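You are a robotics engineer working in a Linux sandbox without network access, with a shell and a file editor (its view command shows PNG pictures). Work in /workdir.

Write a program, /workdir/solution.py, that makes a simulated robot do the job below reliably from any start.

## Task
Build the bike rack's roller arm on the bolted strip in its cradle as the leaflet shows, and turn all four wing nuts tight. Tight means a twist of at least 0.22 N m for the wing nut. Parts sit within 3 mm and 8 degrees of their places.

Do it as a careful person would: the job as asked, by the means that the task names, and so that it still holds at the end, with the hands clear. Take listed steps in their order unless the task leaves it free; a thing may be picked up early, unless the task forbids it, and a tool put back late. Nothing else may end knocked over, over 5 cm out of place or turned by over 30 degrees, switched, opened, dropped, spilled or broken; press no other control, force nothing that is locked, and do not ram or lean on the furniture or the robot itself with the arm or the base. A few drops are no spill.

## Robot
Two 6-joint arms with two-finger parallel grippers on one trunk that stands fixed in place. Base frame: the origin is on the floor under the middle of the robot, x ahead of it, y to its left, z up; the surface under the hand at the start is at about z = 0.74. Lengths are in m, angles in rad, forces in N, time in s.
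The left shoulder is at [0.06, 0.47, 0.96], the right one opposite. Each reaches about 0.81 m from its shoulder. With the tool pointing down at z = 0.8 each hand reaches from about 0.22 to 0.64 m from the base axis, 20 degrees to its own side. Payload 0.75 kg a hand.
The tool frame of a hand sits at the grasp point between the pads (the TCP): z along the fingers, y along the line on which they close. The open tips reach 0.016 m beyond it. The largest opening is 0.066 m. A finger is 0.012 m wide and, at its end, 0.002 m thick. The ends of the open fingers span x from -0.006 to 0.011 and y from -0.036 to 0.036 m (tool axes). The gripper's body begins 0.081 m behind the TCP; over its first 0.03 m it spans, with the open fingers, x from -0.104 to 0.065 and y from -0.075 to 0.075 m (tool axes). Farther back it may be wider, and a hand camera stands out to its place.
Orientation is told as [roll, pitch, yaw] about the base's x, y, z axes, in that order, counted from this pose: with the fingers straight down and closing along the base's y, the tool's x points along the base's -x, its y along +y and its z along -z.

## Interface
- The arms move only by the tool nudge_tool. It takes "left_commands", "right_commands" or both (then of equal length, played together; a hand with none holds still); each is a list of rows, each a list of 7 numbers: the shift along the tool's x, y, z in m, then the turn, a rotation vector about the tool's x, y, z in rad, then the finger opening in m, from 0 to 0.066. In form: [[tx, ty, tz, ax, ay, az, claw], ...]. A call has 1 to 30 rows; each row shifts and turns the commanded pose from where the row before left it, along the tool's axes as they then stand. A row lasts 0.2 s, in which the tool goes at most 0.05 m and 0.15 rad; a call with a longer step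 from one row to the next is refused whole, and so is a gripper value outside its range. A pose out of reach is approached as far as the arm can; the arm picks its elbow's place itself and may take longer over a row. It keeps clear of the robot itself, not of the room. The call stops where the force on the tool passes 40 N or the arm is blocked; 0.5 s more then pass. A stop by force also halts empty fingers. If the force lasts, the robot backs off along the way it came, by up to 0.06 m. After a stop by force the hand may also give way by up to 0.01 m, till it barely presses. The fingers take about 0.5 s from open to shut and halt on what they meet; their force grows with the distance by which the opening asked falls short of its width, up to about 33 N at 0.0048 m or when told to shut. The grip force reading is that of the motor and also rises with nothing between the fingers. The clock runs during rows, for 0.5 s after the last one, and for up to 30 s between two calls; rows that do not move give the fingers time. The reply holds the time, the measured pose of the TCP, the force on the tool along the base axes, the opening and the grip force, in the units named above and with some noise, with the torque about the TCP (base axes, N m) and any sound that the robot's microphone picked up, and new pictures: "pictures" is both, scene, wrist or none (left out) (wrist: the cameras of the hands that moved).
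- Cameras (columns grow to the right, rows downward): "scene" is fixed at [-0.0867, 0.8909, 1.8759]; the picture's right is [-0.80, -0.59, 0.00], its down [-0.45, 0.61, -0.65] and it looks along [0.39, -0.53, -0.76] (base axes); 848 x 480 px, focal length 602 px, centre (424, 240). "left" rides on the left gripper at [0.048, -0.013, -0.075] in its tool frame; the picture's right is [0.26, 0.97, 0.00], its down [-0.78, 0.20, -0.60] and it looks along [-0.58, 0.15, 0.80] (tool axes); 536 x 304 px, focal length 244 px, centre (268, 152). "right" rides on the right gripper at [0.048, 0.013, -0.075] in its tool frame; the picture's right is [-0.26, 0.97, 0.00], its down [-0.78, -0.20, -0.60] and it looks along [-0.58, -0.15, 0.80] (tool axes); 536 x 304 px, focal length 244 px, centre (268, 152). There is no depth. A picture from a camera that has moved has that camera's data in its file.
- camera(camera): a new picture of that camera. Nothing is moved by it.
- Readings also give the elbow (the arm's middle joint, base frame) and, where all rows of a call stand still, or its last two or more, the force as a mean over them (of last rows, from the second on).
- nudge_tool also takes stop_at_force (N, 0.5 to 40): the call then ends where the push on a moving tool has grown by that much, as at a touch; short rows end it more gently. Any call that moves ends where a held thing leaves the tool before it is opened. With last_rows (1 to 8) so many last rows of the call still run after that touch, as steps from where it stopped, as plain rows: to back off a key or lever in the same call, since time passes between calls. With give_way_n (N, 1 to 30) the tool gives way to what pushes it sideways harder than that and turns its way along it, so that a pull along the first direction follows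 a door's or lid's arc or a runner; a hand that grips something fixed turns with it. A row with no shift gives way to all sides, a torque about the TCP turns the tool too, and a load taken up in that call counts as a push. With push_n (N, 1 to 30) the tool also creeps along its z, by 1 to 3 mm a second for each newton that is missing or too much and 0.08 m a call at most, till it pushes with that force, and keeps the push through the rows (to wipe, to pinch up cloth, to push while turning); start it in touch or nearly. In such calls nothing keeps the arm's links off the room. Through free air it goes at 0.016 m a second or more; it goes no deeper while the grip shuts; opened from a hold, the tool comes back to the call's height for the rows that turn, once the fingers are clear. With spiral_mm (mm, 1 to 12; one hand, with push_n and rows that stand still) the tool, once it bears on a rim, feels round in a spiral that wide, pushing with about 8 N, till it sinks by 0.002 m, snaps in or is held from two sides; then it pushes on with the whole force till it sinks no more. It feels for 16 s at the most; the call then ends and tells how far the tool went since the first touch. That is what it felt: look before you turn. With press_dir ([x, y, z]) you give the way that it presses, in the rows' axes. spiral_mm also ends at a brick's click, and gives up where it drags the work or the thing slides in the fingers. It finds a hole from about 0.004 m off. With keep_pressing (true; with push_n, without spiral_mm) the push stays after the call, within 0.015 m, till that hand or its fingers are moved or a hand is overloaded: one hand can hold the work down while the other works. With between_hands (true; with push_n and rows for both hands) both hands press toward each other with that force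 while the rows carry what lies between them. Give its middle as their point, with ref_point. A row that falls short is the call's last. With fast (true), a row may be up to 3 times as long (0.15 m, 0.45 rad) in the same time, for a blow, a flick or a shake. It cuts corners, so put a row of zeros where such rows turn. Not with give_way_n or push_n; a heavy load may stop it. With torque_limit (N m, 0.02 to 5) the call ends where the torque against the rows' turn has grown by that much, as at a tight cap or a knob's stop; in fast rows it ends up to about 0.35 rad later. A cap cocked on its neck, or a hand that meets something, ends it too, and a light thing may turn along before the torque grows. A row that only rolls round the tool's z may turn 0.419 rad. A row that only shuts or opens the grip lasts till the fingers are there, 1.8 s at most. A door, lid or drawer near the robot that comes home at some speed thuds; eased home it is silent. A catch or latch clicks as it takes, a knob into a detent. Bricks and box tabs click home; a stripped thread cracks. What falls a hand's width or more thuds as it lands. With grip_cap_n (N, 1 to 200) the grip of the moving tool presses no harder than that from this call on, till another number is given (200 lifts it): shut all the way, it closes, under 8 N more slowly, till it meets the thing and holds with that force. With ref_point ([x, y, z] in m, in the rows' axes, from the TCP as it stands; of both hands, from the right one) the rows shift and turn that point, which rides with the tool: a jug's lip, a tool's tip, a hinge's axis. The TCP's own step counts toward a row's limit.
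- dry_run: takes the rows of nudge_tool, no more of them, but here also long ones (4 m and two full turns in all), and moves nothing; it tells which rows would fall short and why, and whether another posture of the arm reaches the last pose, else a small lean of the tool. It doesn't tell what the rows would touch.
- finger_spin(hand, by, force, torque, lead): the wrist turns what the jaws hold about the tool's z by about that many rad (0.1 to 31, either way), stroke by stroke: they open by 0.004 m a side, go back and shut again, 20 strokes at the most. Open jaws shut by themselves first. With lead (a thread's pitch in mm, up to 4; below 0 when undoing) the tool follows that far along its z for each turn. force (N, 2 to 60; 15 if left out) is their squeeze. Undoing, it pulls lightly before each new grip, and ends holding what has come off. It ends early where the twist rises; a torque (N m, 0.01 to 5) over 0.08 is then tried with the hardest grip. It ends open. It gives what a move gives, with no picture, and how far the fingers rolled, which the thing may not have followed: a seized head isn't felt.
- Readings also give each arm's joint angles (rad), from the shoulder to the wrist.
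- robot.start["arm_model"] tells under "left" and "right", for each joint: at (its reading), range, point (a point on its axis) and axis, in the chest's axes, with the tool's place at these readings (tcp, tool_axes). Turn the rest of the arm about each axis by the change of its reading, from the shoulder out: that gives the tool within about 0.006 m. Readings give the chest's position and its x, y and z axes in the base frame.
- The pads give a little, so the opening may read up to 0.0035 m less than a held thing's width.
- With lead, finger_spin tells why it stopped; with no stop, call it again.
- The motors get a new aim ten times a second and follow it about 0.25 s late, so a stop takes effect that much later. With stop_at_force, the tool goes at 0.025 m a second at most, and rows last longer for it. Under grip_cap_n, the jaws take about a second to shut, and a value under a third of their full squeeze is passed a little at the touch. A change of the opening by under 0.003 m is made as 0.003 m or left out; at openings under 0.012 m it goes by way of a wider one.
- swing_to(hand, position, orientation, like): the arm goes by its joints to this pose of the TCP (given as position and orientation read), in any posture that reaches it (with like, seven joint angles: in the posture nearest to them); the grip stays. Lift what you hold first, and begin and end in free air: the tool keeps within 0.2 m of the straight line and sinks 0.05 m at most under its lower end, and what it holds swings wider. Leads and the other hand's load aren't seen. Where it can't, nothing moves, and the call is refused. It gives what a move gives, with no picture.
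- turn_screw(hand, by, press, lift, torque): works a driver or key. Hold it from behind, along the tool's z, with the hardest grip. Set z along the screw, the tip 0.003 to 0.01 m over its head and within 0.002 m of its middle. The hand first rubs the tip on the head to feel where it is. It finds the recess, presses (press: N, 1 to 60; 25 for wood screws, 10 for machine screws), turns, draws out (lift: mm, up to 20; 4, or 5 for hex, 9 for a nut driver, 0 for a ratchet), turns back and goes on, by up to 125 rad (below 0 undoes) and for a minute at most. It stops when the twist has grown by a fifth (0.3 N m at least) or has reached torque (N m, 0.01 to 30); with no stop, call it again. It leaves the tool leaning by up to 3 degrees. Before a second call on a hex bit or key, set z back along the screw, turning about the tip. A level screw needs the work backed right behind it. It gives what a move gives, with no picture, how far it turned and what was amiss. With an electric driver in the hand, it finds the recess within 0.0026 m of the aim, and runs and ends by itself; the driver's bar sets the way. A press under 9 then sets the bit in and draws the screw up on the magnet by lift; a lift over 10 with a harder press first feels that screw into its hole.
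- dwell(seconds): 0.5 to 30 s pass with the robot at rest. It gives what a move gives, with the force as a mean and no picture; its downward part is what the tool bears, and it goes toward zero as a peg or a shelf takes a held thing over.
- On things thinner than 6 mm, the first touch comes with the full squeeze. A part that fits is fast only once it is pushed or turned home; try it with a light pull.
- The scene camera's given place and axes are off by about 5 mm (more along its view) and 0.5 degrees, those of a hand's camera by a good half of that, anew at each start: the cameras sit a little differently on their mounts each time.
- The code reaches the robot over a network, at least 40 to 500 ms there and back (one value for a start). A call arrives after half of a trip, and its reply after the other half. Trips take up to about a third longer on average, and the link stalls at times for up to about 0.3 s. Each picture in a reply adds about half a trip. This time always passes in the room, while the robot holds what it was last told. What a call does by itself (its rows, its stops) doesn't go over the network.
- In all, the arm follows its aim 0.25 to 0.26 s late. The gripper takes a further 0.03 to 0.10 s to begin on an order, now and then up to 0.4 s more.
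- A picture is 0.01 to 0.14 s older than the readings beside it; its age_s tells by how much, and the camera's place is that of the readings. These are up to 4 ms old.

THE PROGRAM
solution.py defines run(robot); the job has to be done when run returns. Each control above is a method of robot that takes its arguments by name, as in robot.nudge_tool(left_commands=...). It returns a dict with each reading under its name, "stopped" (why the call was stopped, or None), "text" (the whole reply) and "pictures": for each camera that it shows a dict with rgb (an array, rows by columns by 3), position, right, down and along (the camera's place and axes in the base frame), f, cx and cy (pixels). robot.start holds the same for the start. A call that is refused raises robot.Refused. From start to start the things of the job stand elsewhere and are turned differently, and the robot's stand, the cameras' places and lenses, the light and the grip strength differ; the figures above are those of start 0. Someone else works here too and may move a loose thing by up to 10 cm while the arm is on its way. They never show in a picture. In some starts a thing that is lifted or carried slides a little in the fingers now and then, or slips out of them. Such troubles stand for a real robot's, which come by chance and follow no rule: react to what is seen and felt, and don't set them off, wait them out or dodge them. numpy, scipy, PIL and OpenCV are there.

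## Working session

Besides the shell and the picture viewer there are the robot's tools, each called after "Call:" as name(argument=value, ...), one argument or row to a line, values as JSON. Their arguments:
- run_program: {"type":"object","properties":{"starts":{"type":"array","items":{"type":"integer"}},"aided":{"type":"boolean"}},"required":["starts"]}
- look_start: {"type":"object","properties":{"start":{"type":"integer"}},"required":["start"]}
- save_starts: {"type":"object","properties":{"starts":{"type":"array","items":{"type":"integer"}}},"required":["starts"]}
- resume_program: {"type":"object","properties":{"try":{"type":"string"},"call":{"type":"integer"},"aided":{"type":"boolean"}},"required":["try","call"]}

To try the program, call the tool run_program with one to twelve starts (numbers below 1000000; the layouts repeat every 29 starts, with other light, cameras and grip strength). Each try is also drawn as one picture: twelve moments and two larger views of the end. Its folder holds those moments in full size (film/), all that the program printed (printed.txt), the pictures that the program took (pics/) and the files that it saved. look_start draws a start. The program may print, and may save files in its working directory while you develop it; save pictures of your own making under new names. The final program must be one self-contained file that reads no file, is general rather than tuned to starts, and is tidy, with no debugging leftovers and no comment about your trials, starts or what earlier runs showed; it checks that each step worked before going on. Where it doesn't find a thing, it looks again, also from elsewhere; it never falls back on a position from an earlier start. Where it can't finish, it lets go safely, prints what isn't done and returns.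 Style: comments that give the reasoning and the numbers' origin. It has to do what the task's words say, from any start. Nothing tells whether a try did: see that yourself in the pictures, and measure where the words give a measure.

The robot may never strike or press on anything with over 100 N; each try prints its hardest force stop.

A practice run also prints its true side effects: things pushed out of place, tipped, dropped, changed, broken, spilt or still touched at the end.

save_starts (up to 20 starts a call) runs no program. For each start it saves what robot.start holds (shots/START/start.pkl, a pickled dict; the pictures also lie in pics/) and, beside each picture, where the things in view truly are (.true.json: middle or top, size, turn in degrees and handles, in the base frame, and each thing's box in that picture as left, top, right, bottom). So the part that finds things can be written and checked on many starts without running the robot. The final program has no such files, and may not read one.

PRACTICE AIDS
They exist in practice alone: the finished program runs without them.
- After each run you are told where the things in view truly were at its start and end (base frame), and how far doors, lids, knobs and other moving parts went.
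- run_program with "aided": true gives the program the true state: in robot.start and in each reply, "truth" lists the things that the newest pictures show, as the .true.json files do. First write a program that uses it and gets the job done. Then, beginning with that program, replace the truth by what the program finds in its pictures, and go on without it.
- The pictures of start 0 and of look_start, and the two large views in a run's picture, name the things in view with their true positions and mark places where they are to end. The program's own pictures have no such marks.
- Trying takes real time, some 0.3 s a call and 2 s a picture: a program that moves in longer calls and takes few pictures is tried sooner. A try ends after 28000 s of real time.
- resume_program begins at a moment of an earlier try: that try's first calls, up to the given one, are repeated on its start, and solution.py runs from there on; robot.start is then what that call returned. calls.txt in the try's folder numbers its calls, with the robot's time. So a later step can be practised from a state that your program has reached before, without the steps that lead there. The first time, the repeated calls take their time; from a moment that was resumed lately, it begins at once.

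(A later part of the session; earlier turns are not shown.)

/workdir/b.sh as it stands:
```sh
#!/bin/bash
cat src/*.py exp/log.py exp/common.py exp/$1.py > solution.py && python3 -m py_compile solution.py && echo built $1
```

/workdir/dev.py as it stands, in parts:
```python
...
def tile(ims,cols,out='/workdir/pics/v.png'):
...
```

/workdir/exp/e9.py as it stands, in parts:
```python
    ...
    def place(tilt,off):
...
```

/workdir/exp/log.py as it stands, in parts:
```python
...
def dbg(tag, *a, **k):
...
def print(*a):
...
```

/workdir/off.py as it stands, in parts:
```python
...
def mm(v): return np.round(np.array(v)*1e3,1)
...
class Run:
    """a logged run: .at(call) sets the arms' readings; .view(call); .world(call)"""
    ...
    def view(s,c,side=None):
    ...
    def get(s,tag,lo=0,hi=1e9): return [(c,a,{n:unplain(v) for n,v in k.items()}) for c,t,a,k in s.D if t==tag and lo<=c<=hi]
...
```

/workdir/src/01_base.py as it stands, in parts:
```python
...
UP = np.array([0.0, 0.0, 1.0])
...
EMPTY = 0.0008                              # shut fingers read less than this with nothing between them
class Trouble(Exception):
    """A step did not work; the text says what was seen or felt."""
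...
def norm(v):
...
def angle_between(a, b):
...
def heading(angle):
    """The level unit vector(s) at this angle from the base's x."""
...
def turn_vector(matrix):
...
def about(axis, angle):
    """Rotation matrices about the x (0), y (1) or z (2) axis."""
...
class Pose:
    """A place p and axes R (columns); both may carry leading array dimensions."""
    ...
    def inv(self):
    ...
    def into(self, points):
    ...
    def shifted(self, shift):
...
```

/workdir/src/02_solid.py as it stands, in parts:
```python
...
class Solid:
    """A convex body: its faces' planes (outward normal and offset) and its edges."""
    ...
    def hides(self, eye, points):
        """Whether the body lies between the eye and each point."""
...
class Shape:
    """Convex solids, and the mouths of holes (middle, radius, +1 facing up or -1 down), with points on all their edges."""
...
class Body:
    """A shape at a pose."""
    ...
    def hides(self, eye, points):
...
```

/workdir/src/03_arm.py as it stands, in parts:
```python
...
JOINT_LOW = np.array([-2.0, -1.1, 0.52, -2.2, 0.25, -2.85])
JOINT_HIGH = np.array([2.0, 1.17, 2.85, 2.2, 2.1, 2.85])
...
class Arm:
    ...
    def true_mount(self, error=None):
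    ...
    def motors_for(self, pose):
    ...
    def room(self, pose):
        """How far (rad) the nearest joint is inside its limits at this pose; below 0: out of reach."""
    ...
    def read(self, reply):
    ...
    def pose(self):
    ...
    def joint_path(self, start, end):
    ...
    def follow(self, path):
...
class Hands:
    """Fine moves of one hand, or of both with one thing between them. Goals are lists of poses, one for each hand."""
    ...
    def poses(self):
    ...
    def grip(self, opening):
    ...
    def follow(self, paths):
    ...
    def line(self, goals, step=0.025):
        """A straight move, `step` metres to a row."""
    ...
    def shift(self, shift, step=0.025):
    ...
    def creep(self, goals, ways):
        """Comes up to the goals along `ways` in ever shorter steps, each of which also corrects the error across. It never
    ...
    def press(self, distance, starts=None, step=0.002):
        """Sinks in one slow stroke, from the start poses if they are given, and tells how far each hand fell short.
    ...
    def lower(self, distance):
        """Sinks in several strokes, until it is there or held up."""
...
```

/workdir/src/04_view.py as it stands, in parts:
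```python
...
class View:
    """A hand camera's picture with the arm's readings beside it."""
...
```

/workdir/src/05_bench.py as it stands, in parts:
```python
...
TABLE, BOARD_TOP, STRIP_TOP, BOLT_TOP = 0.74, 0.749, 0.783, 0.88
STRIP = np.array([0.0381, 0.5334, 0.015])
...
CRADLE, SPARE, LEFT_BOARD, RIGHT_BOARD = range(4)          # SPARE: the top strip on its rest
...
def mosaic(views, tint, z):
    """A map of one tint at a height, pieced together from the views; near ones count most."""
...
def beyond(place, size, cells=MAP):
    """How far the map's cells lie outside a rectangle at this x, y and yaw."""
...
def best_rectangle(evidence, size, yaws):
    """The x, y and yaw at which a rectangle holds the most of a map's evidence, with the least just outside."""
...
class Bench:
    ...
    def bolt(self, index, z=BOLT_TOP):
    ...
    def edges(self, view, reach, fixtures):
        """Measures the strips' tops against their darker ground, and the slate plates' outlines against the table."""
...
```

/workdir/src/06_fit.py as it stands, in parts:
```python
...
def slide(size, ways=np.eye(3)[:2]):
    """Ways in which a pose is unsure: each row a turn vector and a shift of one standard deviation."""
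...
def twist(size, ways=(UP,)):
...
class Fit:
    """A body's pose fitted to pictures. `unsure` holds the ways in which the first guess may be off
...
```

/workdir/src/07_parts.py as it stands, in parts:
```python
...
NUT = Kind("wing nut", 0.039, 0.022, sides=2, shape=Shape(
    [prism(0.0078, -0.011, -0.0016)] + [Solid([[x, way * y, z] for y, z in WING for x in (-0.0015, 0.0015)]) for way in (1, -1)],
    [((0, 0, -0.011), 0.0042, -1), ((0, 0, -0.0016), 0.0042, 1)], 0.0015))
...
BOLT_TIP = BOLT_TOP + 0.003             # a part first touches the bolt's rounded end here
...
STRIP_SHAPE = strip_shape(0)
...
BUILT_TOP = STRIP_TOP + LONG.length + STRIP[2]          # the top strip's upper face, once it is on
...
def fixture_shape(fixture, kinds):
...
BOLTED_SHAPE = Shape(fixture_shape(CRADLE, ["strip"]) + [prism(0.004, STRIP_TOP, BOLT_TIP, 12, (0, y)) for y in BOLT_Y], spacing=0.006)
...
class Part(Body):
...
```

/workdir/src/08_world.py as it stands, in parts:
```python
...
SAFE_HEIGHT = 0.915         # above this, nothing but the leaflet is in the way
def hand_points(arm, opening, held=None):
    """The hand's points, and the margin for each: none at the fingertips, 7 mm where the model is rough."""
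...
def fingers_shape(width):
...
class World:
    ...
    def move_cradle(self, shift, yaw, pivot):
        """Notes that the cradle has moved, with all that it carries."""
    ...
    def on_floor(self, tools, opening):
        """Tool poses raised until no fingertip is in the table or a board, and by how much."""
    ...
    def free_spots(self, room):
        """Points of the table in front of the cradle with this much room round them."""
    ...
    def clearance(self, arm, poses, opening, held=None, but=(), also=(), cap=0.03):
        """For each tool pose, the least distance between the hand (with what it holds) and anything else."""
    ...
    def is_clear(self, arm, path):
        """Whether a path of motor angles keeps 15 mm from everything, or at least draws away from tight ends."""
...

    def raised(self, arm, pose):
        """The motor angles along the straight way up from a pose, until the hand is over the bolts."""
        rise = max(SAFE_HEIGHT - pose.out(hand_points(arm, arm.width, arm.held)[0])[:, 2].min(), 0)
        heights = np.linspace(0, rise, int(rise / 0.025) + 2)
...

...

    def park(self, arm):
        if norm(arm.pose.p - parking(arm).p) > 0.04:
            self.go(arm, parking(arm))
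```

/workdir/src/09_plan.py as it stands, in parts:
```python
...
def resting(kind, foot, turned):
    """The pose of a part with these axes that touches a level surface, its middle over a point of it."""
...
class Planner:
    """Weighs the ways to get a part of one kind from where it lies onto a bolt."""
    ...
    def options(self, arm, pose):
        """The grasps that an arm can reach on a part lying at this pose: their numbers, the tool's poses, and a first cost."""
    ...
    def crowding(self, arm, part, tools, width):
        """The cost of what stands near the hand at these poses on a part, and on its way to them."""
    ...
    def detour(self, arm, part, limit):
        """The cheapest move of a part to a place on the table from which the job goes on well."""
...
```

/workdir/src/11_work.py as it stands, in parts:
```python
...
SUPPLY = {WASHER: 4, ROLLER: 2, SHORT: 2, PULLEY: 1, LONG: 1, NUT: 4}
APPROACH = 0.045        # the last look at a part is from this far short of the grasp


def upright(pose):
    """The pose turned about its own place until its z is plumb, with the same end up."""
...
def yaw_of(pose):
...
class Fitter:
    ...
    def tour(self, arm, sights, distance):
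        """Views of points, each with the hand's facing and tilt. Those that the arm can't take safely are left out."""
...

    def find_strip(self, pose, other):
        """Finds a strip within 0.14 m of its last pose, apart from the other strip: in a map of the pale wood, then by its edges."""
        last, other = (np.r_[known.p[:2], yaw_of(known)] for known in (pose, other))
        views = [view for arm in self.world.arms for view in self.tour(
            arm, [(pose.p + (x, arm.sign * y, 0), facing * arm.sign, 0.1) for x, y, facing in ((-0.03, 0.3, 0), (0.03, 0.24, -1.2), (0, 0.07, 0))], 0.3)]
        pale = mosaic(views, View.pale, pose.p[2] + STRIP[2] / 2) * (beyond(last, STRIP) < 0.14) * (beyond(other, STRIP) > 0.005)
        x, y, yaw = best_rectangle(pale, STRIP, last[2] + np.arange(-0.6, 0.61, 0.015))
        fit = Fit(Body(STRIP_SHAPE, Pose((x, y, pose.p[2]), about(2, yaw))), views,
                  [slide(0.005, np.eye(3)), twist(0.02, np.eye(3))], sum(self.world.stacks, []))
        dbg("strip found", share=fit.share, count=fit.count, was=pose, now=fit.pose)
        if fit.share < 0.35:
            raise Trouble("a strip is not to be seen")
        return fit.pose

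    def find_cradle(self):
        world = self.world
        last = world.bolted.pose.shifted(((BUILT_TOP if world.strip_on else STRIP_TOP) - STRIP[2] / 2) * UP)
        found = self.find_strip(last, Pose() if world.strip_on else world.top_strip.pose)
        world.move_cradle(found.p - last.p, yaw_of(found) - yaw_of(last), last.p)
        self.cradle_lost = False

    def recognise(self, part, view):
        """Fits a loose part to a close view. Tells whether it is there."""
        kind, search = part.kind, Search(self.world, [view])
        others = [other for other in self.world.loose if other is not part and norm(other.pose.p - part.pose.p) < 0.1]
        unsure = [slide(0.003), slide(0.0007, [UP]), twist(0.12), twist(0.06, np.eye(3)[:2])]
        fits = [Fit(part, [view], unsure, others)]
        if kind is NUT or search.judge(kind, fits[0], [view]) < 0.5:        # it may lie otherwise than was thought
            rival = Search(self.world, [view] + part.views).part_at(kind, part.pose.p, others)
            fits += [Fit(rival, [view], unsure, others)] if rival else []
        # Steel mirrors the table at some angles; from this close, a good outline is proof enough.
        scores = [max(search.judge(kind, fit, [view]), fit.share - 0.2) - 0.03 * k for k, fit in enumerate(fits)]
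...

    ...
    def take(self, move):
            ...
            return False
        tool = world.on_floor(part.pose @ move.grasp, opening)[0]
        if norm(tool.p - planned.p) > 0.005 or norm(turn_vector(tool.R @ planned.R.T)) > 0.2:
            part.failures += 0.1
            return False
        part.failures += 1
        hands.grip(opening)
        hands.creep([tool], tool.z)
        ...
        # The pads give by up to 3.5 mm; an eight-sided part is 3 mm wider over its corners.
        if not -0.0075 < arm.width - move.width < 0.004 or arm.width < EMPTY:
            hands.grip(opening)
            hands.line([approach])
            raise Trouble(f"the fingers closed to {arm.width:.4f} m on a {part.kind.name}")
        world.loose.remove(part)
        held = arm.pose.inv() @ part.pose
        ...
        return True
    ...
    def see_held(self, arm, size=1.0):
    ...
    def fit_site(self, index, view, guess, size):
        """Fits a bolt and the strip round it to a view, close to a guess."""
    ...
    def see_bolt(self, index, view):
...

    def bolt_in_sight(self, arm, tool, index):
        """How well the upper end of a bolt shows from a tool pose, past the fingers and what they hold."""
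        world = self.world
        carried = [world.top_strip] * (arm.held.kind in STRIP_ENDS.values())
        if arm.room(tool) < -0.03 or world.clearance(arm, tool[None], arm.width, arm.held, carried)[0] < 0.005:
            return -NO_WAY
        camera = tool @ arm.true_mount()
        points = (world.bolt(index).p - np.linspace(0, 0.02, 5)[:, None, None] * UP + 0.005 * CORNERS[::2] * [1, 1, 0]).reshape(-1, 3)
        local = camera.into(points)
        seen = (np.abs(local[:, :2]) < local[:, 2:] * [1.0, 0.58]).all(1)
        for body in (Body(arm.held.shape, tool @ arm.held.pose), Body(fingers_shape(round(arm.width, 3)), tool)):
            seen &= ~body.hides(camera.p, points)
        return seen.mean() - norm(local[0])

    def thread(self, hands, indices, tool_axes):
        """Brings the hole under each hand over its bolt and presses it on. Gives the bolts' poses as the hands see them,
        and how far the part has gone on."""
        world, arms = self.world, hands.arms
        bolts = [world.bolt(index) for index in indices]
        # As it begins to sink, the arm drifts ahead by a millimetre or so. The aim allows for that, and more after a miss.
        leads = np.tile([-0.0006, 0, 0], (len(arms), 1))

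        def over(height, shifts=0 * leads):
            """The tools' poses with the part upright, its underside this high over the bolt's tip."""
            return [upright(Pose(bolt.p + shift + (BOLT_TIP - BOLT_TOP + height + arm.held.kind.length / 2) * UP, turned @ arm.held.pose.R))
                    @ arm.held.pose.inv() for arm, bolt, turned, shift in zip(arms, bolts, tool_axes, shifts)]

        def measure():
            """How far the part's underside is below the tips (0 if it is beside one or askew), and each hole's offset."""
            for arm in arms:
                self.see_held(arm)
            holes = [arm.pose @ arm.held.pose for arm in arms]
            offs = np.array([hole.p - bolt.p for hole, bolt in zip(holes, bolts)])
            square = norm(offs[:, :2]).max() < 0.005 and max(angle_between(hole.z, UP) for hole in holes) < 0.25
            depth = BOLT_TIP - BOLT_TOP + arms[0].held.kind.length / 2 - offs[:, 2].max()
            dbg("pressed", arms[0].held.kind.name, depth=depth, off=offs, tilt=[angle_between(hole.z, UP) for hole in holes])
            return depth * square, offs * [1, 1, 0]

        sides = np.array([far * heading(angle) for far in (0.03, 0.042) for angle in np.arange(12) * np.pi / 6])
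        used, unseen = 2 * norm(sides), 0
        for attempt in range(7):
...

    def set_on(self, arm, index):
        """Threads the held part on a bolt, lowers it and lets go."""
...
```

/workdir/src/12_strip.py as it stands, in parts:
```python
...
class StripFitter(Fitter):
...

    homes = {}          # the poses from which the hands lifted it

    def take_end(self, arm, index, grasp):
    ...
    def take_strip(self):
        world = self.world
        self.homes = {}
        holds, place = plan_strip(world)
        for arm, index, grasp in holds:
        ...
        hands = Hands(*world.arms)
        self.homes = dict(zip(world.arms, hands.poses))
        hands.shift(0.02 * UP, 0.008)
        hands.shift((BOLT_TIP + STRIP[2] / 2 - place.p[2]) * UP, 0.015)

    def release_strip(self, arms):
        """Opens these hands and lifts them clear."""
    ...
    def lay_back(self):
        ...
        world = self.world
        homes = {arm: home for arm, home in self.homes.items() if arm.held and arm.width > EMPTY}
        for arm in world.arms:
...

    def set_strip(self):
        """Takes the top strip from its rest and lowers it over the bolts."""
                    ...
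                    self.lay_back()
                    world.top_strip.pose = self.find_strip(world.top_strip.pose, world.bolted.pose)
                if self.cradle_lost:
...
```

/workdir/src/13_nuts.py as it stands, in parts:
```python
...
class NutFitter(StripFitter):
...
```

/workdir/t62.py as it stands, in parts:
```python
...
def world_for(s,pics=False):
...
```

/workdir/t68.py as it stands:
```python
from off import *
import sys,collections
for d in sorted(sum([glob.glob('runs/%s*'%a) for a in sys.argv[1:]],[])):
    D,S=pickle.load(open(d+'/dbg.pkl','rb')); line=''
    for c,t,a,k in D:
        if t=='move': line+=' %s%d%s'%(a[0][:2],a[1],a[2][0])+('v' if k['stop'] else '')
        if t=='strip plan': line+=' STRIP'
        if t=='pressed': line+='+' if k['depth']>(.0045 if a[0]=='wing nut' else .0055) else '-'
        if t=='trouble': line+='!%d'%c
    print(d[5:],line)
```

```bash
cd /workdir && cat off.py | head -60; cat > t69.py <<'EOF'
# detour cost for a nut lying on the free table in every rest pose / yaw
from t62 import *
W,V,T=world_for(int(sys.argv[1])); W.loose=[]; W.strip_on=True; W.top_strip.pose=W.bolted.pose.shifted((BUILT_TOP-STRIP[2]/2)*UP)
P=Planner(W,NUT,1)
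spots=W.free_spots(0.05); print(len(spots), spots[[0,len(spots)//2,-1]])
for foot in spots[[len(spots)//8,len(spots)//4]]:
  print(foot)
  for tilt,roll in ((0.8,np.pi/2),(np.pi/2,-.33),(np.pi/2,.33),(2.04,0),(2.4,0)):
    out=[]
    for yaw in np.arange(8)*np.pi/4:
        n=Part(NUT,resting(NUT,foot,about(2,yaw)@about(1,tilt)@about(2,roll))); W.loose=[n]
        out.append(min(P.detour(a,n,9).cost for a in W.arms))
    print('%.2f %.2f'%(tilt,roll),np.round(out,1),flush=True)
EOF
./b.sh full; time python3 t69.py 10
```

```text
# offline harness: rebuilds arms and views from a log
import pickle,glob,time
for f in sorted(glob.glob('/workdir/src/*.py')): exec(compile(open(f).read(),f,'exec'))
from dev import tile
np.set_printoptions(precision=4,suppress=True,linewidth=190)
class Fake: pass
def replay(d):
    L=pickle.load(open(d+'/log.pkl','rb')); r=Fake(); r.start=L[0][2]
    arms=[Arm(r,s) for s in('left','right')]; V=[]; T={}
    for i,(n,kw,rep) in enumerate(L):
        if 'left_position' in rep:
            for a in arms: a.read(rep)
        for t in rep.get('truth',[]): T[(t['name'],tuple(t['centre']))]=t
        for a in arms:
            if i and a.side in rep.get('pictures',{}):
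                v=View(a,rep['pictures'][a.side]); v.call=i; v.truth=rep.get('truth'); V.append(v)
    return L,arms,V,list(T.values())
def wire(im,v,P,col=(255,0,255),s=1,closed=True):
    if (v.camera.into(P)[:,2]<.01).any(): return
    cv2.polylines(im,[np.round(((v.project(P)+.5)*s-.5)*16).astype(np.int32)],closed,col,1,cv2.LINE_AA,4)
def dots(im,uv,col=(255,0,255),s=1):
    for u in uv: cv2.circle(im,tuple(np.round((u+.5)*s-.5).astype(int)),0,col,-1)
def load(d,state):
    """views of a resumed run, with the calibration of an earlier one"""
    S=pickle.load(open(state+'/state.pkl','rb')); L=pickle.load(open(d+'/log.pkl','rb'))
    r=Fake(); r.start=pickle.load(open('/workdir/shots/%d/start.pkl'%(int(state.split('_start')[1])),'rb'))
    arms=[Arm(r,s) for s in('left','right')]; V=[]
    for a,e in zip(arms,S['errors']): a.error=e
    for i,(n,kw,rep) in enumerate(L):
        if 'left_position' in rep:
            for a in arms: a.read(rep)
        for a in arms:
            if i and a.side in rep.get('pictures',{}):
                v=View(a,rep['pictures'][a.side]); v.call=i; v.truth=rep.get('truth'); V.append(v)
    B=Bench(arms); B.ends=True; B.places=S['places']; B.bleed=S['bleed']
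    return arms,B,Pose(*S['G']),V
def show(v,bodies,at,half=40,s=4,cols=((255,0,255),(0,255,0),(0,255,255))):
    c=np.round(v.project(at)).astype(int); M=np.float32([[s,0,-(c[0]-half)*s+(s-1)/2],[0,s,-(c[1]-half)*s+(s-1)/2]])
    im=cv2.warpAffine(np.ascontiguousarray(v.rgb),M,(2*half*s,2*half*s),flags=cv2.INTER_CUBIC)
    for k,b in enumerate(bodies):
        uv=v.project(b.pose.out(b.shape.points[b.shape.contour(b.pose.into(v.camera.p))]))
        for u in uv[sample(v.free,uv)>.5]: cv2.circle(im,tuple(np.round(M@[*u,1]).astype(int)),1 if s>3 else 0,cols[k%len(cols)],-1)
    return np.ascontiguousarray(im[::-1,::-1])
def mm(v): return np.round(np.array(v)*1e3,1)
KINDS={'nylon washer':WASHER,'rack roller':ROLLER,'short spacer':SHORT,'long spacer':LONG,'rope pulley':PULLEY,'wing nut':NUT}
def survey_dir(s): return glob.glob('/workdir/runs/01[789]_start%d'%s)[0]
def cal(s,pics=True):
    """calibrated survey of layout s: arms, bench, views, truth (centres in my frame)"""
    d=survey_dir(s); S=pickle.load(open(d+'/state.pkl','rb')); c='/workdir/cache/%d.pkl'%s
    import os
    if not os.path.exists(c):
        L,arms,V,T=replay(d); B=Bench(arms); B.ends=True; B.places=S['places']; B.bleed=S['bleed']
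        for a,e in zip(arms,S['errors']): a.error=e
        for v in V: v.update()
        B.adjust(V,(3,2),arms=False,moved=())
        for a in arms: a.robot=None; a.reply=None
        G=Pose(*S['G'])
        for t in T: t['true']=t['centre']; t['centre']=G.out(t['centre'])
        os.makedirs('/workdir/cache',exist_ok=True)
        pickle.dump(dict(T=T,views=[(v.arm.side,v.width,v.q,v.play,v.rgb,v.f,v.centre) for v in V],start={k:v for k,v in L[0][2].items()}),open(c,'wb'))
built full
22 [[ 0.417  -0.2179  0.74  ]
 [ 0.367  -0.2181  0.74  ]
 [ 0.3654  0.2819  0.74  ]]
[ 0.4167 -0.1179  0.74  ]
0.80 1.57 [9 9 9 9 9 9 9 9]
1.57 -0.33 [9.  9.  2.9 2.9 2.9 4.1 2.9 9. ]
1.57 0.33 [9.  9.  2.9 2.9 2.9 3.5 2.9 4.7]
2.04 0.00 [9.  9.  3.3 2.4 2.4 9.  2.4 9. ]
2.40 0.00 [9 9 9 9 9 9 9 9]
[0.4162 0.0321 0.74  ]
0.80 1.57 [9 9 9 9 9 9 9 9]
1.57 -0.33 [9.  4.3 2.9 3.5 3.  3.5 3.6 9. ]
1.57 0.33 [9.  9.  2.9 4.  2.9 3.3 3.5 9. ]
2.04 0.00 [9.  9.  2.4 9.  2.4 3.  2.4 9. ]
2.40 0.00 [9 9 9 9 9 9 9 9]
real	7m11.628s
user	7m15.736s
sys	0m0.140s
```

```bash
cd /workdir && cat > t70.py <<'EOF'
from t62 import *
W,V,T=world_for(10); W.loose=[]; W.strip_on=True; W.top_strip.pose=W.bolted.pose.shifted((BUILT_TOP-STRIP[2]/2)*UP)
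P=Planner(W,NUT,1); G=P.grasps
spots=W.free_spots(0.05); foot=spots[len(spots)//8]
lean=np.repeat(np.arange(-120,121,7.5),9)
t=time.time(); S=P.stops; print(len(S),time.time()-t,np.round([s[0] for s in S[::40]],2))
for tilt,roll in ((np.pi/2,.33),(2.04,0)):
  for yaw in (0,np.pi/4,np.pi/2):
    n=Part(NUT,resting(NUT,foot,about(2,yaw)@about(1,tilt)@about(2,roll))); W.loose=[n]
    for a in W.arms:
        i,tools,c=P.options(a,n.pose)
        cr=P.crowding(a,n,tools,NUT.width) if len(i) else c
        ok=cr<9
        print(tilt,yaw,a.side,len(i),ok.sum(),np.unique(lean[G.style[i[ok]]]))
a=W.arms[1]
for tl in (0,.25,.45,.6):
    ls=set()
    for yaw in np.arange(12)*np.pi/6:
        n=Part(NUT,resting(NUT,foot,about(2,yaw)@about(1,tl))); W.loose=[]
        i,tools,c=P.options(a,n.pose); cr=P.crowding(a,n,tools.shifted(.002*UP),NUT.width); ls|=set(lean[G.style[i[cr<9]]])
    print(tl,sorted(ls))
EOF
time python3 t70.py | sed 's/np.float64//g'
```

```text
1056 1.2205584049224854 [0.18 0.18 0.18 0.18 0.18 0.23 0.23 0.23 0.23 0.42 0.48 0.48 0.48 0.48 0.48 0.49 0.54 0.54 0.79 0.79 1.08 1.08 1.08 1.08 1.08 1.39 1.39]
1.5707963267948966 0 left 0 0 []
1.5707963267948966 0 right 34 15 [-105.   -97.5  -90.   -82.5]
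1.5707963267948966 0.7853981633974483 left 0 0 []
1.5707963267948966 0.7853981633974483 right 17 0 []
1.5707963267948966 1.5707963267948966 left 1 0 []
1.5707963267948966 1.5707963267948966 right 34 34 [-105.   -97.5  -90.   -82.5   75.    82.5   90.    97.5]
2.04 0 left 0 0 []
2.04 0 right 51 12 [-120.  -112.5]
2.04 0.7853981633974483 left 0 0 []
2.04 0.7853981633974483 right 22 0 []
2.04 1.5707963267948966 left 18 6 [-75.  -67.5  75. ]
2.04 1.5707963267948966 right 53 53 [-120.  -112.5 -105.   -97.5  -90.    90.    97.5  105.   112.5  120. ]
0 [(-45.0), (-37.5), (-30.0), (-22.5), (-15.0), (-7.5), (0.0), (7.5), (15.0), (22.5), (30.0), (37.5), (45.0), (52.5), (60.0)]
0.25 [(-60.0), (-52.5), (-45.0), (-37.5), (-30.0), (-22.5), (-15.0), (-7.5), (0.0), (7.5), (15.0), (22.5), (30.0), (37.5), (45.0), (52.5), (60.0), (67.5)]
0.45 [(-75.0), (-67.5), (-60.0), (-52.5), (-45.0), (-37.5), (-30.0), (-22.5), (-15.0), (-7.5), (0.0), (7.5), (15.0), (22.5), (30.0), (37.5), (45.0), (52.5), (60.0), (67.5), (75.0), (82.5)]
0.6 [(-82.5), (-75.0), (-67.5), (-60.0), (-52.5), (-45.0), (-37.5), (-30.0), (-22.5), (-15.0), (-7.5), (0.0), (7.5), (15.0), (22.5), (30.0), (37.5), (45.0), (52.5), (60.0), (67.5), (75.0), (82.5), (90.0)]
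real	1m16.077s
user	1m26.888s
sys	0m4.503s
```

```bash
cd /workdir && cp -r src bak/src_0700 && python3 - <<'EOF'
import re
def sub(f,a,b,n=1):
    s=open(f).read(); assert s.count(a)>=1,(f,a); assert n==0 or s.count(a)==n,(f,a,s.count(a)); open(f,'w').write(s.replace(a,b))
W='src/08_world.py'
s=open(W).read()
i=s.index('    def raised(self'); j=s.index('    def park(self')
s=s[:i]+'''    def raised(self, arm, pose, height):
        """The motor angles along the straight way up from a pose, until the whole hand is at this height."""
        rise = max(height - pose.out(hand_points(arm, arm.width, arm.held)[0])[:, 2].min(), 0)
        heights = np.linspace(0, rise, int(rise / 0.025) + 2)
        return np.clip(arm.motors_for(pose.shifted(heights[:, None] * UP)), JOINT_LOW - 0.04, JOINT_HIGH + 0.04)

    def way(self, arm, goal):
        """The legs of the lowest clear way to a pose: directly, or up, across and down."""
        direct = arm.joint_path(arm.q, arm.motors_for(goal))
        if self.is_clear(arm, np.vstack([arm.q, direct])):
            return [direct]
        for height, pull in [(0.81, 0), (0.85, 0)] + [(SAFE_HEIGHT, pull) for pull in np.arange(0, 0.91, 0.15)]:
            up, down = self.raised(arm, arm.pose, height), self.raised(arm, goal, height)[::-1]
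            # Leaning the shoulder back lifts the hand; the bend fades out toward both ends.
            across = np.linspace(up[-1], down[0], len(arm.joint_path(up[-1], down[0])) + 1 + int(20 * pull))
            across[:, 1] = np.maximum(across[:, 1] - pull * np.sin(np.linspace(0, np.pi, len(across))) ** 0.7, JOINT_LOW[1])
            if self.is_clear(arm, across):
                return [leg[1:] for leg in (up, across, down) if np.abs(leg[-1] - leg[0]).max() > 1e-3]
        raise Trouble("no clear way for the arm")

    def go(self, arm, goal):
        """Takes the tool to a pose. A long leg may end a centimetre off, so the last step starts from fresh readings."""
        *legs, last = self.way(arm, goal)
        for leg in filter(len, legs + [last[:-1], last[-1:]]):
            arm.follow(leg)
        dbg("arrived", off=arm.pose.p - goal.p)

'''+s[j:]
open(W,'w').write(s)

K='src/11_work.py'
sub(K,'''        tool = world.on_floor(part.pose @ move.grasp, opening)[0]
        if norm(tool.p - planned.p) > 0.005 or norm(turn_vector(tool.R @ planned.R.T)) > 0.2:
            part.failures += 0.1
            return False
        part.failures += 1
''','''        tool = part.pose @ move.grasp
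        if norm(tool.p - planned.p) > 0.005 or norm(turn_vector(tool.R @ planned.R.T)) > 0.2:
            part.failures += 0.1
            return False
        # Fingers that have missed a part were most likely too high.
        tool = world.on_floor(tool.shifted(-0.002 * (part.failures >= 1) * UP), opening)[0]
        part.failures += 1
''')
sub(K,'''        if not -0.0075 < arm.width - move.width < 0.004 or arm.width < EMPTY:
            hands.grip(opening)
            hands.line([approach])
            raise Trouble(f"the fingers closed to {arm.width:.4f} m on a {part.kind.name}")
''','''        width = arm.width
        if not -0.0075 < width - move.width < 0.004 or width < EMPTY:
            hands.grip(opening)
            hands.line([approach])
            raise Trouble(f"the fingers closed to {width:.4f} m on a {part.kind.name}")
''')
s=open(K).read()
i=s.index('    def bolt_in_sight(self'); j=s.index('    def set_on(self')
s=s[:i]+'''    def bolt_in_sight(self, arm, tool, index):
        """How well the upper end of a bolt shows from a tool pose, past the fingers and what they hold. Its tip counts most."""
        camera, depths = tool @ arm.true_mount(), np.array([0, 0, 0.003, 0.007, 0.013, 0.02])
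        points = (self.world.bolt(index).p - depths[:, None, None] * UP + 0.008 * heading(np.arange(6) * np.pi / 3)).reshape(-1, 3)
        local = camera.into(points)
        seen = (np.abs(local[:, :2]) < local[:, 2:] * [1.0, 0.58]).all(1)
        for body in (Body(arm.held.shape, tool @ arm.held.pose), Body(fingers_shape(round(arm.width, 3)), tool)):
            seen &= ~body.hides(camera.p, points)
        return seen.mean() - norm(local[0])

    def glimpse_bolt(self, hands, tools, which, index, used):
        """Right over a bolt, the part hides its end. So the hands step aside from these poses, for one of them to see it.
        `used` keeps a cost for each side, so that every look is from another."""
        world, arm = self.world, hands.arms[which]
        carried = [world.top_strip] * (len(tools) > 1)
        score = np.array([self.bolt_in_sight(arm, tools[which].shifted(side), index) for side in SIDES]) - 2 * norm(SIDES) - used
        for holder, tool in zip(hands.arms, tools):
            aside = tool.shifted(SIDES - 0.002 * UP)
            score[(holder.room(aside) < -0.03) | (world.clearance(holder, aside, holder.width, holder.held, carried) < 0.005)] -= 10
        side = SIDES[score.argmax()]
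        used += 0.25 * (norm(SIDES - side) < 0.02)
        if carried:
            hands.line([tool.shifted(side) for tool in tools], 0.015)
        else:
            world.go(arm, tools[0].shifted(side))
        return self.see_bolt(index, self.see_held(arm))

    def thread(self, hands, indices, tool_axes):
        """Brings the hole under each hand over its bolt and presses it on. Gives the bolts' poses as the hands see them,
        and how far the part has gone on."""
        world, arms, kind = self.world, hands.arms, hands.arms[0].held.kind
        bolts = [world.bolt(index) for index in indices]
        # As it begins to sink, the arm drifts ahead by a millimetre or so. The aim allows for that, and more after a miss.
        leads = np.tile([-0.0006, 0, 0], (len(arms), 1))

        def over(height, shifts=0 * leads):
            """The tools' poses with the part upright, its underside this high over the bolt's tip."""
            return [upright(Pose(bolt.p + shift + (BOLT_TIP - BOLT_TOP + height + kind.length / 2) * UP, turned @ arm.held.pose.R))
                    @ arm.held.pose.inv() for arm, bolt, turned, shift in zip(arms, bolts, tool_axes, shifts)]

        def offsets(bolts):
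            return np.array([(arm.pose @ arm.held.pose).p - bolt.p for arm, bolt in zip(arms, bolts)])

        def measure():
            """How far the part's underside is below the tips (0 if it is beside one or askew), and each hole's offset."""
            for arm in arms:
                self.see_held(arm)
            offs, tilt = offsets(bolts), max(angle_between(arm.pose.R @ arm.held.pose.z, UP) for arm in arms)
            depth = BOLT_TIP - BOLT_TOP + kind.length / 2 - offs[:, 2].max()
            dbg("pressed", kind.name, depth=depth, off=offs, tilt=tilt)
            return depth * (norm(offs[:, :2]).max() < 0.005 and tilt < 0.25), offs * [1, 1, 0]

        used, unseen = np.zeros((len(arms), len(SIDES))), 0
        for attempt in range(7):
            seen = [self.glimpse_bolt(hands, over(0.018), k, index, used[k]) for k, index in enumerate(indices)]
            # The top strip's holes are as far apart as the bolts, so along it both hands must see the same offset.
            dbg("glimpse", spread=1e3 * np.ptp(offsets(seen) @ world.bolted.pose.R[:, 1]) if all(seen) else -1)
            if not all(seen) or np.ptp(offsets(seen) @ world.bolted.pose.R[:, 1]) > 0.004:
                unseen += 1
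                self.cradle_lost = unseen > 2
                if self.cradle_lost:
                    raise Trouble("a bolt is not to be seen where it was")
                continue
            bolts = seen
            hands.line(over(0.018), 0.012)
            hands.creep(over(0.008), -UP)
            fits = [self.fit_site(index, self.see_held(arm, 0.4), bolt, 0.0006) for arm, index, bolt in zip(arms, indices, bolts)]
            dbg("second", share=[fit.share for fit in fits], off=[fit.pose.p - bolt.p for fit, bolt in zip(fits, bolts)])
            bolts = [fit.pose if fit.share > 0.5 else bolt for fit, bolt in zip(fits, bolts)]
            hands.creep(over(0.003), -UP)
            dbg("before", off=offsets(bolts))
            # A part that misses stops within 2 mm of the tip's height; a nut that fits, 5 to 8 mm under it. In between,
            # the hole's rim is on the tip's flank, and a further push takes it on. Pushed hard, a nut spins out of the fingers.
            push, least, most = (0.013, 0.0045, 0.0095) if kind is NUT else (0.015, 0.0055, 0.03)
            hands.press(push, over(0.003, leads))
            depth, offs = measure()
            if 0.002 < depth < least and (len(arms) == 1 or norm(offs).max() < 0.0015):
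                hands.press(push - 0.009, [pose.shifted(-0.5 * off) for pose, off in zip(hands.poses, offs)])
                depth, offs = measure()
            if least < depth < most:
                return bolts, depth
            leads = np.clip(leads - 0.2 * offs, -0.002, 0.002)
            hands.shift(0.028 * UP, 0.008)
        raise Trouble(f"the {kind.name} does not go onto its bolt")

'''+s[j:]
open(K,'w').write(s)
sub(K,'''APPROACH = 0.045        # the last look at a part is from this far short of the grasp
''','''APPROACH = 0.045        # the last look at a part is from this far short of the grasp
SIDES = np.array([far * heading(angle) for far in (0.03, 0.042) for angle in np.arange(12) * np.pi / 6])
''')

S='src/12_strip.py'
sub(S,'''    homes = {}          # the poses from which the hands lifted it
''','''    way_back = {}       # for each hand, the poses through which it has lifted the strip
''')
sub(S,"        self.homes = {}\n        holds","        self.way_back = {}\n        holds")
sub(S,'''        self.homes = dict(zip(world.arms, hands.poses))
        hands.shift(0.02 * UP, 0.008)
        hands.shift((BOLT_TIP + STRIP[2] / 2 - place.p[2]) * UP, 0.015)
''','''        # The arms reach higher the nearer they come, so the last 20 mm are gained on the way to the bolts.
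        level = (BOLT_TIP + STRIP[2] / 2 - place.p[2]) * UP
        shifts = np.array([0 * UP, 0.015 * UP, level, level + 0.02 * UP + (world.bolted.pose.p - place.p) * [0.4, 0, 0]])
        self.way_back = {arm: arm.pose.shifted(shifts) for arm in world.arms}
        for k in (1, 2, 3):
            hands.line([way[k] for way in self.way_back.values()], 0.008 if k == 1 else 0.015)
''')
s=open(S).read()
i=s.index('        homes = {arm: home for arm'); j=s.index('    def set_strip(self')
s=s[:i]+'''        ways = {arm: way for arm, way in self.way_back.items() if arm.held and arm.width > EMPTY}
        for arm in world.arms:
            if arm not in ways:
                self.release_strip([arm])
        if ways:
            hands, ways = Hands(*ways), list(ways.values())
            away = norm((hands.poses[0].p - ways[0].p[0])[:2]) > 0.02
            if away:
                hands.line([Pose((*pose.p[:2], way.p[3, 2]), pose.R) for pose, way in zip(hands.poses, ways)], 0.008)
            for k in (3, 2, 1) if away else (1,):
                hands.line([way[k] for way in ways], 0.015)
            hands.lower(0.017)
            self.release_strip(hands.arms)

'''+s[j:]
open(S,'w').write(s)
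EOF
grep -n "def \|^[A-Z_]* = \|^[A-Z_, ]* = " src/05_bench.py; sed -n 1,45p src/05_bench.py
```

```text
7:TABLE, BOARD_TOP, STRIP_TOP, BOLT_TOP = 0.74, 0.749, 0.783, 0.88
8:STRIP = np.array([0.0381, 0.5334, 0.015])
9:BOLT_Y = np.array([0.2415, 0.0, -0.07, -0.2415])
10:CRADLE, SPARE, LEFT_BOARD, RIGHT_BOARD = range(4)          # SPARE: the top strip on its rest
11:PEGS = np.array([[x, y, 0.763] for x in (-0.105, -0.035, 0.035, 0.105) for y in (-0.033, 0.033)])
14:def block(fixture, kind, x, y, size_x, size_y, foot, top):
18:BLOCKS = ([block(CRADLE, "strip", 0, 0, *STRIP[:2], 0.768, STRIP_TOP),
28:PLAY_SIZE = np.array([0.002, 0.002, 0.002, 0.0006, 0.0006, 0.0008])
31:def rim(half, spacing):
44:def find_edges(view, image, points, normals, alongs, reach, fingers=False):
63:def fit_mount(arm, views):
79:        def misses(mount):
96:MAP_STEP = 0.004
97:MAP = np.stack(np.meshgrid(np.arange(180), np.arange(425), indexing="ij"), -1) * MAP_STEP + (0.15, -0.85)
100:def mosaic(views, tint, z):
111:def beyond(place, size, cells=MAP):
116:def best_rectangle(evidence, size, yaws):
135:    def __init__(self, arms):
142:    def frame(self, fixture):
146:    def bolt(self, index, z=BOLT_TOP):
149:    def first_hit(self, eye, points):
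161:    def edges(self, view, reach, fixtures):
196:    def misfit(self, view, edges):
217:    def adjust(self, views, reaches, fixtures=range(4), arms=True, moved=range(4)):
256:    def ends_fit(self, views):
268:    def rough_wrist(arm, views):
274:            def discord(offsets):
287:    def locate(self, views):


# ---------------------------------------------------------------- the bench and the calibration

# Sizes as measured in pictures. Heights count from a table at 0.74; its true height goes into the
# calibration. Each fixture has its own axes, y along the strips.
TABLE, BOARD_TOP, STRIP_TOP, BOLT_TOP = 0.74, 0.749, 0.783, 0.88
STRIP = np.array([0.0381, 0.5334, 0.015])
BOLT_Y = np.array([0.2415, 0.0, -0.07, -0.2415])
CRADLE, SPARE, LEFT_BOARD, RIGHT_BOARD = range(4)          # SPARE: the top strip on its rest
PEGS = np.array([[x, y, 0.763] for x in (-0.105, -0.035, 0.035, 0.105) for y in (-0.033, 0.033)])


def block(fixture, kind, x, y, size_x, size_y, foot, top):
    return fixture, kind, np.array([x, y, (foot + top) / 2]), np.array([size_x, size_y, top - foot]) / 2


BLOCKS = ([block(CRADLE, "strip", 0, 0, *STRIP[:2], 0.768, STRIP_TOP),
           block(CRADLE, "plate", 0, 0, 0.075, 0.58, TABLE, 0.76),
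           block(SPARE, "strip", 0, 0, *STRIP[:2], 0.761, 0.776),
           block(SPARE, "stop", 0, 0, 0.05, 0.3, TABLE, 0.746),
           block(LEFT_BOARD, "plate", 0, 0, 0.28, 0.125, TABLE, BOARD_TOP),
           block(RIGHT_BOARD, "plate", 0, 0, 0.28, 0.125, TABLE, BOARD_TOP)]
          + [block(CRADLE, "stop", 0, y, 0.05, 0.016, 0.76, 0.78) for y in (-0.276, 0.276)]
          + [block(CRADLE, "stop", x, y, 0.014, 0.05, 0.76, 0.78) for x in (-0.027, 0.027) for y in (-0.165, 0.165)]
          + [block(SPARE, "stop", 0, y, 0.044, 0.02, 0.746, 0.761) for y in (-0.135, 0.135)]
          + [block(CRADLE, "bolt", 0, y, 0.008, 0.008, STRIP_TOP, BOLT_TOP) for y in BOLT_Y])
PLAY_SIZE = np.array([0.002, 0.002, 0.002, 0.0006, 0.0006, 0.0008])


def rim(half, spacing):
    """Points round a box's top, with the level normal that points outward."""
    points, normals = [], []
    for k in (0, 1):
        count = max(2, int(2 * half[1 - k] / spacing))
        for side in (-1, 1):
            normal = side * np.eye(3)[k]
            along = ((np.arange(count) + 0.5) / count * 2 - 1)[:, None] * np.eye(3)[1 - k]
            points.append((normal + along + UP) * half)
            normals.append(np.tile(normal, (count, 1)))
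    return np.vstack(points), np.vstack(normals)


def find_edges(view, image, points, normals, alongs, reach, fingers=False):
    """Seeks, within `reach` pixels across each model edge, where the image falls fastest on the way out.
```

```bash
cd /workdir && sed -n 60,120p off.py; python3 t68.py 026; for r in runs/026*; do python3 d.py $(basename $r) "strip found" | cut -c1-200; done
```

```text
        pickle.dump(dict(T=T,views=[(v.arm.side,v.width,v.q,v.play,v.rgb,v.f,v.centre) for v in V],start={k:v for k,v in L[0][2].items()}),open(c,'wb'))
    C=pickle.load(open(c,'rb')); r=Fake(); r.start=C['start']; arms=[Arm(r,x) for x in('left','right')]
    for a,e in zip(arms,S['errors']): a.error=e; a.q=a.motors_for(Pose((0.27,0.47*a.sign,1.05),TOOL_DOWN))
    B=Bench(arms); B.ends=True; B.places=S['places']; B.bleed=S['bleed']; V=[]
    for side,w,q,play,rgb,f,c in C['views'] if pics else ():
        a=arms[side=='right']; cam=a.forward(q)@a.mount; a.width=w
        v=View(a,dict(position=cam.p,along=cam.z,down=cam.R[:,1],rgb=rgb,f=f,cx=c[0]+.5,cy=c[1]+.5)); v.play=play; v.update(); V.append(v)
    return arms,B,V,C['T']
exec(open('/workdir/exp/common.py').read().replace('def mm','def _mm'))
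def dbg(*a,**k): pass
class Run:
    """a logged run: .at(call) sets the arms' readings; .view(call); .world(call)"""
    def __init__(s,name):
        s.d=sorted(glob.glob('/workdir/runs/%s*'%name))[0]; s.L=pickle.load(open(s.d+'/log.pkl','rb')); s.D,s.S=pickle.load(open(s.d+'/dbg.pkl','rb'))
        r=Fake(); r.start=s.L[0][2]
        if 'left' not in r.start.get('pictures',{}) or 'arm_model' not in r.start: r.start=pickle.load(open('/workdir/shots/%s/start.pkl'%s.d.split('_start')[1],'rb'))
        s.arms=[Arm(r,x) for x in('left','right')]
        if s.S: s.world(s.S[0][0])
    def world(s,call): s.W=world_of([st for c,_,st in s.S if c<=call][-1],s.arms); s.at(call); return s.W
    def at(s,c):
        for a in s.arms: a.read(s.L[c][2])
        return [a for a in s.arms if a.side+'_commands' in s.L[c][1]]
    def view(s,c,side=None):
        s.at(c); P=s.L[c][2]['pictures']; side=side or [k for k in P if k!='scene'][0]; v=View(s.arms[side=='right'],P[side]); v.truth=s.L[c][2].get('truth'); v.call=c; return v
    def get(s,tag,lo=0,hi=1e9): return [(c,a,{n:unplain(v) for n,v in k.items()}) for c,t,a,k in s.D if t==tag and lo<=c<=hi]
    def trace(s,lo,hi,ref):
        for c in range(lo,hi+1):
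            for a in s.at(c): print(c,a.side[0],mm(a.pose.p-ref),'F',a.force,'T',a.torque,'w',mm(a.width),len(s.L[c][1][a.side+'_commands']),s.L[c][2]['stopped'] or '')
def unplain(v):
    if isinstance(v,(tuple,list)) and len(v)==3 and isinstance(v[0],str) and v[0]=='pose': return Pose(v[1],v[2])
    return [unplain(x) for x in v] if isinstance(v,list) else v
026_start10  wa0l+ wa3r+ sh2r+ ro0l+ ro3r+ pu2r+ wa0l+ wa3r+ sh2l+ lo1l+ STRIP--!434 STRIP+ wi0rv wi0lv wi0rv wi0lv wi0rv wi0lv wi0l+ wi3rv wi3lv wi3rv wi3rv wi3r+ wi1lv wi1l+ wi2lv wi2lv wi2lv wi2lv wi2lv wi2lv wi2lv wi2lv wi2lv wi2lv wi2lv wi2lv wi2lv wi2lv!1617 wi2lv wi2lv wi2lv wi2lv wi2lv wi2lv
026_start11  wa0l+ wa3r+ sh2r+ ro0l+ ro3r+ pu2r+ wa0l+ wa3r+ sh2lv sh2r+ lo1l-+ STRIP+ wi0rv wi0l++ wi3lv wi3lv wi3r+ wi1lv wi1lv wi1rv wi1rv wi1rv wi1r+ wi2rv
026_start3  wa0l+ wa3r+ sh2r+ ro0l+ ro3r+ pu2r+ wa0l+ wa3r+ sh2l+ lo1l+ STRIP+ wi0l wi0l-+ wi3lv wi3lv wi3lv!624 wi3rv wi3rv wi3r wi3lv wi3lv wi3lv wi3r+ wi1rv wi1rv wi1rv wi1l---+!1070!1072!1099 wi2rv wi2r+
026_start4  wa0l+ wa3r+ sh2l+ ro0l+ ro3r+ pu2r+ wa0l+ wa3r+ sh2r+ lo1l+ STRIP+ wi0l-+ wi3lv wi3r wi3r+ wi1rv wi1rv wi1lv wi1rv wi1lv wi1lv wi1lv wi1l-+ wi2lv wi2lv!1176 wi2lv wi2lv!1212 wi2l+
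026_start6  wa0l+ wa3r+ sh2r+ ro0l+ ro3r+ pu2r+ wa0l+ wa3r+ sh2lv sh2r sh2r+ lo1l+ STRIP+ wi0lv wi0l+ wi3rv wi3r wi3r+ wi1lv wi1r+ wi2rv!1041 wi2rv wi2rv wi2r-+
026_start7  wa0l+ wa3r+ sh2l-+ ro0l ro0l+ ro3r+ pu2r+ wa0l+ wa3r+ sh2r+ lo1l+ STRIP+ wi0lv!471 wi0rv wi0lv wi0rv wi0lv!570 wi0rv wi0l+ wi3rv wi3lv wi3lv wi3lv wi3r+ wi1lv wi1lv wi1lv wi1lv wi1lv wi1lv!1171 wi1lv!1189 wi1l+ wi2lv wi2rv wi2rv wi2rv wi2rv wi2r+!1576 wi2lv
026_start8  wa0l-+ wa3r+ sh2r+ ro0l+ ro3r+ pu2r!247 pu2r+ wa0l+ wa3r+ sh2lv sh2r+ lo1l+ STRIP-!481 STRIP!550 STRIP!618 STRIP+ wi0l wi0lv!719 wi0rv wi0l-+ wi3lv wi3r+ wi1lv wi1rv wi1lv wi1r wi1l!1190!1203 wi1rv wi1rv wi1rv wi1rv wi1rv wi1r+ wi2rv
026_start9  wa0l+ wa3r!109 wa3r wa3r!124 wa3r wa3r!139 wa3r wa3r!154 wa3r wa3r wa3r!180 wa3r!192 wa3r wa3r!207 wa3r wa3r wa3r!233 wa3r wa3r!256 wa3r!274 wa3r!299
458 strip found share=0.82 count=927 now=[5.7 -4.0 -0.7][0 0 2]
472 strip found share=0.72 count=843 now=[26.0 -1.2 -0.3][-0 -0 5]
1085 strip found share=0.71 count=960 now=[10.5 -0.6 -0.2][0 5 -0]
1113 strip found share=0.73 count=960 now=[-10.0 -0.5 -0.7][-0 0 -0]
506 strip found share=0.86 count=960 now=[3.1 0.8 -0.3][-0 1 -0]
520 strip found share=0.69 count=853 now=[0.8 -30.0 -0.1][0 -0 -0]
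575 strip found share=0.85 count=960 now=[5.5 2.1 -0.1][0 -0 -0]
589 strip found share=0.69 count=862 now=[0.2 0.5 -0.5][-0 -0 -0]
643 strip found share=0.86 count=960 now=[6.7 -1.2 0.0][0 -0 -0]
657 strip found share=0.68 count=835 now=[0.1 28.7 -0.1][-0 -0 -0]
```

```bash
cd /workdir && python3 - <<'EOF'
def sub(f,a,b,n=1):
    s=open(f).read(); assert s.count(a)==n,(f,a,s.count(a)); open(f,'w').write(s.replace(a,b))
K='src/11_work.py'
s=open(K).read()
i=s.index('    def find_strip(self'); j=s.index('    def recognise(self')
s=s[:i]+'''    def find_strip(self, pose, other):
        """Finds a strip within 0.14 m of its last pose, apart from the other strip: in a map of the pale wood, then by its edges.
        Gives its pose and the views."""
        last, other = (np.r_[known.p[:2], yaw_of(known)] for known in (pose, other))
        views = [view for arm in self.world.arms for view in self.tour(
            arm, [(pose.p + (x, arm.sign * y, 0), facing * arm.sign, 0.1) for x, y, facing in ((-0.03, 0.3, 0), (0.03, 0.24, -1.2), (0, 0.07, 0))], 0.3)]
        pale = mosaic(views, View.pale, pose.p[2] + STRIP[2] / 2) * (beyond(last, STRIP) < 0.14) * (beyond(other, STRIP) > 0.005)
        x, y, yaw = best_rectangle(pale, STRIP, last[2] + np.arange(-0.6, 0.61, 0.015))
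        fit = Fit(Body(STRIP_SHAPE, Pose((x, y, pose.p[2]), about(2, yaw))), views,
                  [slide(0.005, np.eye(3)), twist(0.02, np.eye(3))], sum(self.world.stacks, []))
        dbg("strip found", share=fit.share, count=fit.count, was=pose, now=fit.pose)
        if fit.share < 0.35:
            raise Trouble("a strip is not to be seen")
        return fit.pose, views

    def find_cradle(self):
        """Finds the loose cradle anew, after it may have been pushed."""
        world = self.world
        last = world.bolted.pose.shifted(((BUILT_TOP if world.strip_on else STRIP_TOP) - STRIP[2] / 2) * UP)
        found, views = self.find_strip(last, Pose() if world.strip_on else world.top_strip.pose)
        world.move_cradle(found.p - last.p, yaw_of(found) - yaw_of(last), last.p)
        # The stacks may hide the strip's ends. Its place along its length shows better in what stands on it and round it.
        frame = world.bolted.pose
        stacked = [Solid(frame.into(part.pose.out(solid.corners))) for part in sum(world.stacks, []) for solid in part.shape.solids]
        marks = Shape(stacked + BOLTED_SHAPE.solids[1:] + fixture_shape(CRADLE, ["stop"]), spacing=0.004)
        fits = [Fit(Body(marks, frame @ Pose((0, y, 0))), views, [slide(0.002)], [world.top_strip], 100, 2) for y in np.arange(-0.06, 0.061, 0.006)]
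        dbg("cradle", shares=[fit.share for fit in fits], off=max(fits, key=lambda fit: fit.share).pose.p - frame.p)
        world.move_cradle(max(fits, key=lambda fit: fit.share).pose.p - frame.p, 0, frame.p)
        self.cradle_lost = False

'''+s[j:]
open(K,'w').write(s)
sub('src/12_strip.py',"self.find_strip(world.top_strip.pose, world.bolted.pose)","self.find_strip(world.top_strip.pose, world.bolted.pose)[0]")
EOF
cat > t71.py <<'EOF'
from off import *
import off
def dbg(t,*a,**k):
    if t=='cradle': print(np.round(k['shares'],2),mm(k['off']))
off.dbg=dbg
for name,c in (('026_start8',520),('026_start8',657),('026_start3',1085),('026_start10',472)):
    R=Run(name); W=R.world(c); F=NutFitter(W)
    calls=[i for i in range(c-20,c+1) if R.L[i][2].get('pictures')][-6:]
    V=[R.view(i) for i in calls]; it=iter([V[:3],V[3:]]); F.tour=lambda *a:next(it)
    was=W.bolted.pose; t=time.time(); F.find_cradle(); print(name,c,mm(W.bolted.pose.p-was.p),round(time.time()-t))
EOF
python3 t71.py
```

```text
[0.21 0.21 0.23 0.22 0.23 0.21 0.2  0.21 0.22 0.22 0.24 0.25 0.28 0.31 0.35 0.59 0.55 0.32 0.29 0.25 0.24] [-0.7 30.3  0. ]
026_start8 520 [0.1 0.3 0. ] 5
[0.2  0.18 0.19 0.2  0.22 0.23 0.24 0.27 0.31 0.34 0.54 0.53 0.29 0.26 0.23 0.21 0.22 0.21 0.21 0.19 0.2 ] [-0.3  0.9  0. ]
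026_start8 657 [0.7 0.2 0. ] 5
[0.19 0.19 0.19 0.2  0.21 0.22 0.24 0.25 0.28 0.31 0.4  0.31 0.28 0.26 0.23 0.22 0.21 0.2  0.21 0.2  0.19] [0.8 0.1 0. ]
026_start3 1085 [11.3 -0.5  0. ] 5
[0.22 0.2  0.21 0.22 0.23 0.22 0.24 0.26 0.26 0.32 0.52 0.53 0.27 0.26 0.24 0.22 0.23 0.2  0.2  0.2  0.18] [-0.2  0.8  0. ]
026_start10 472 [25.8 -0.4  0. ] 5
```

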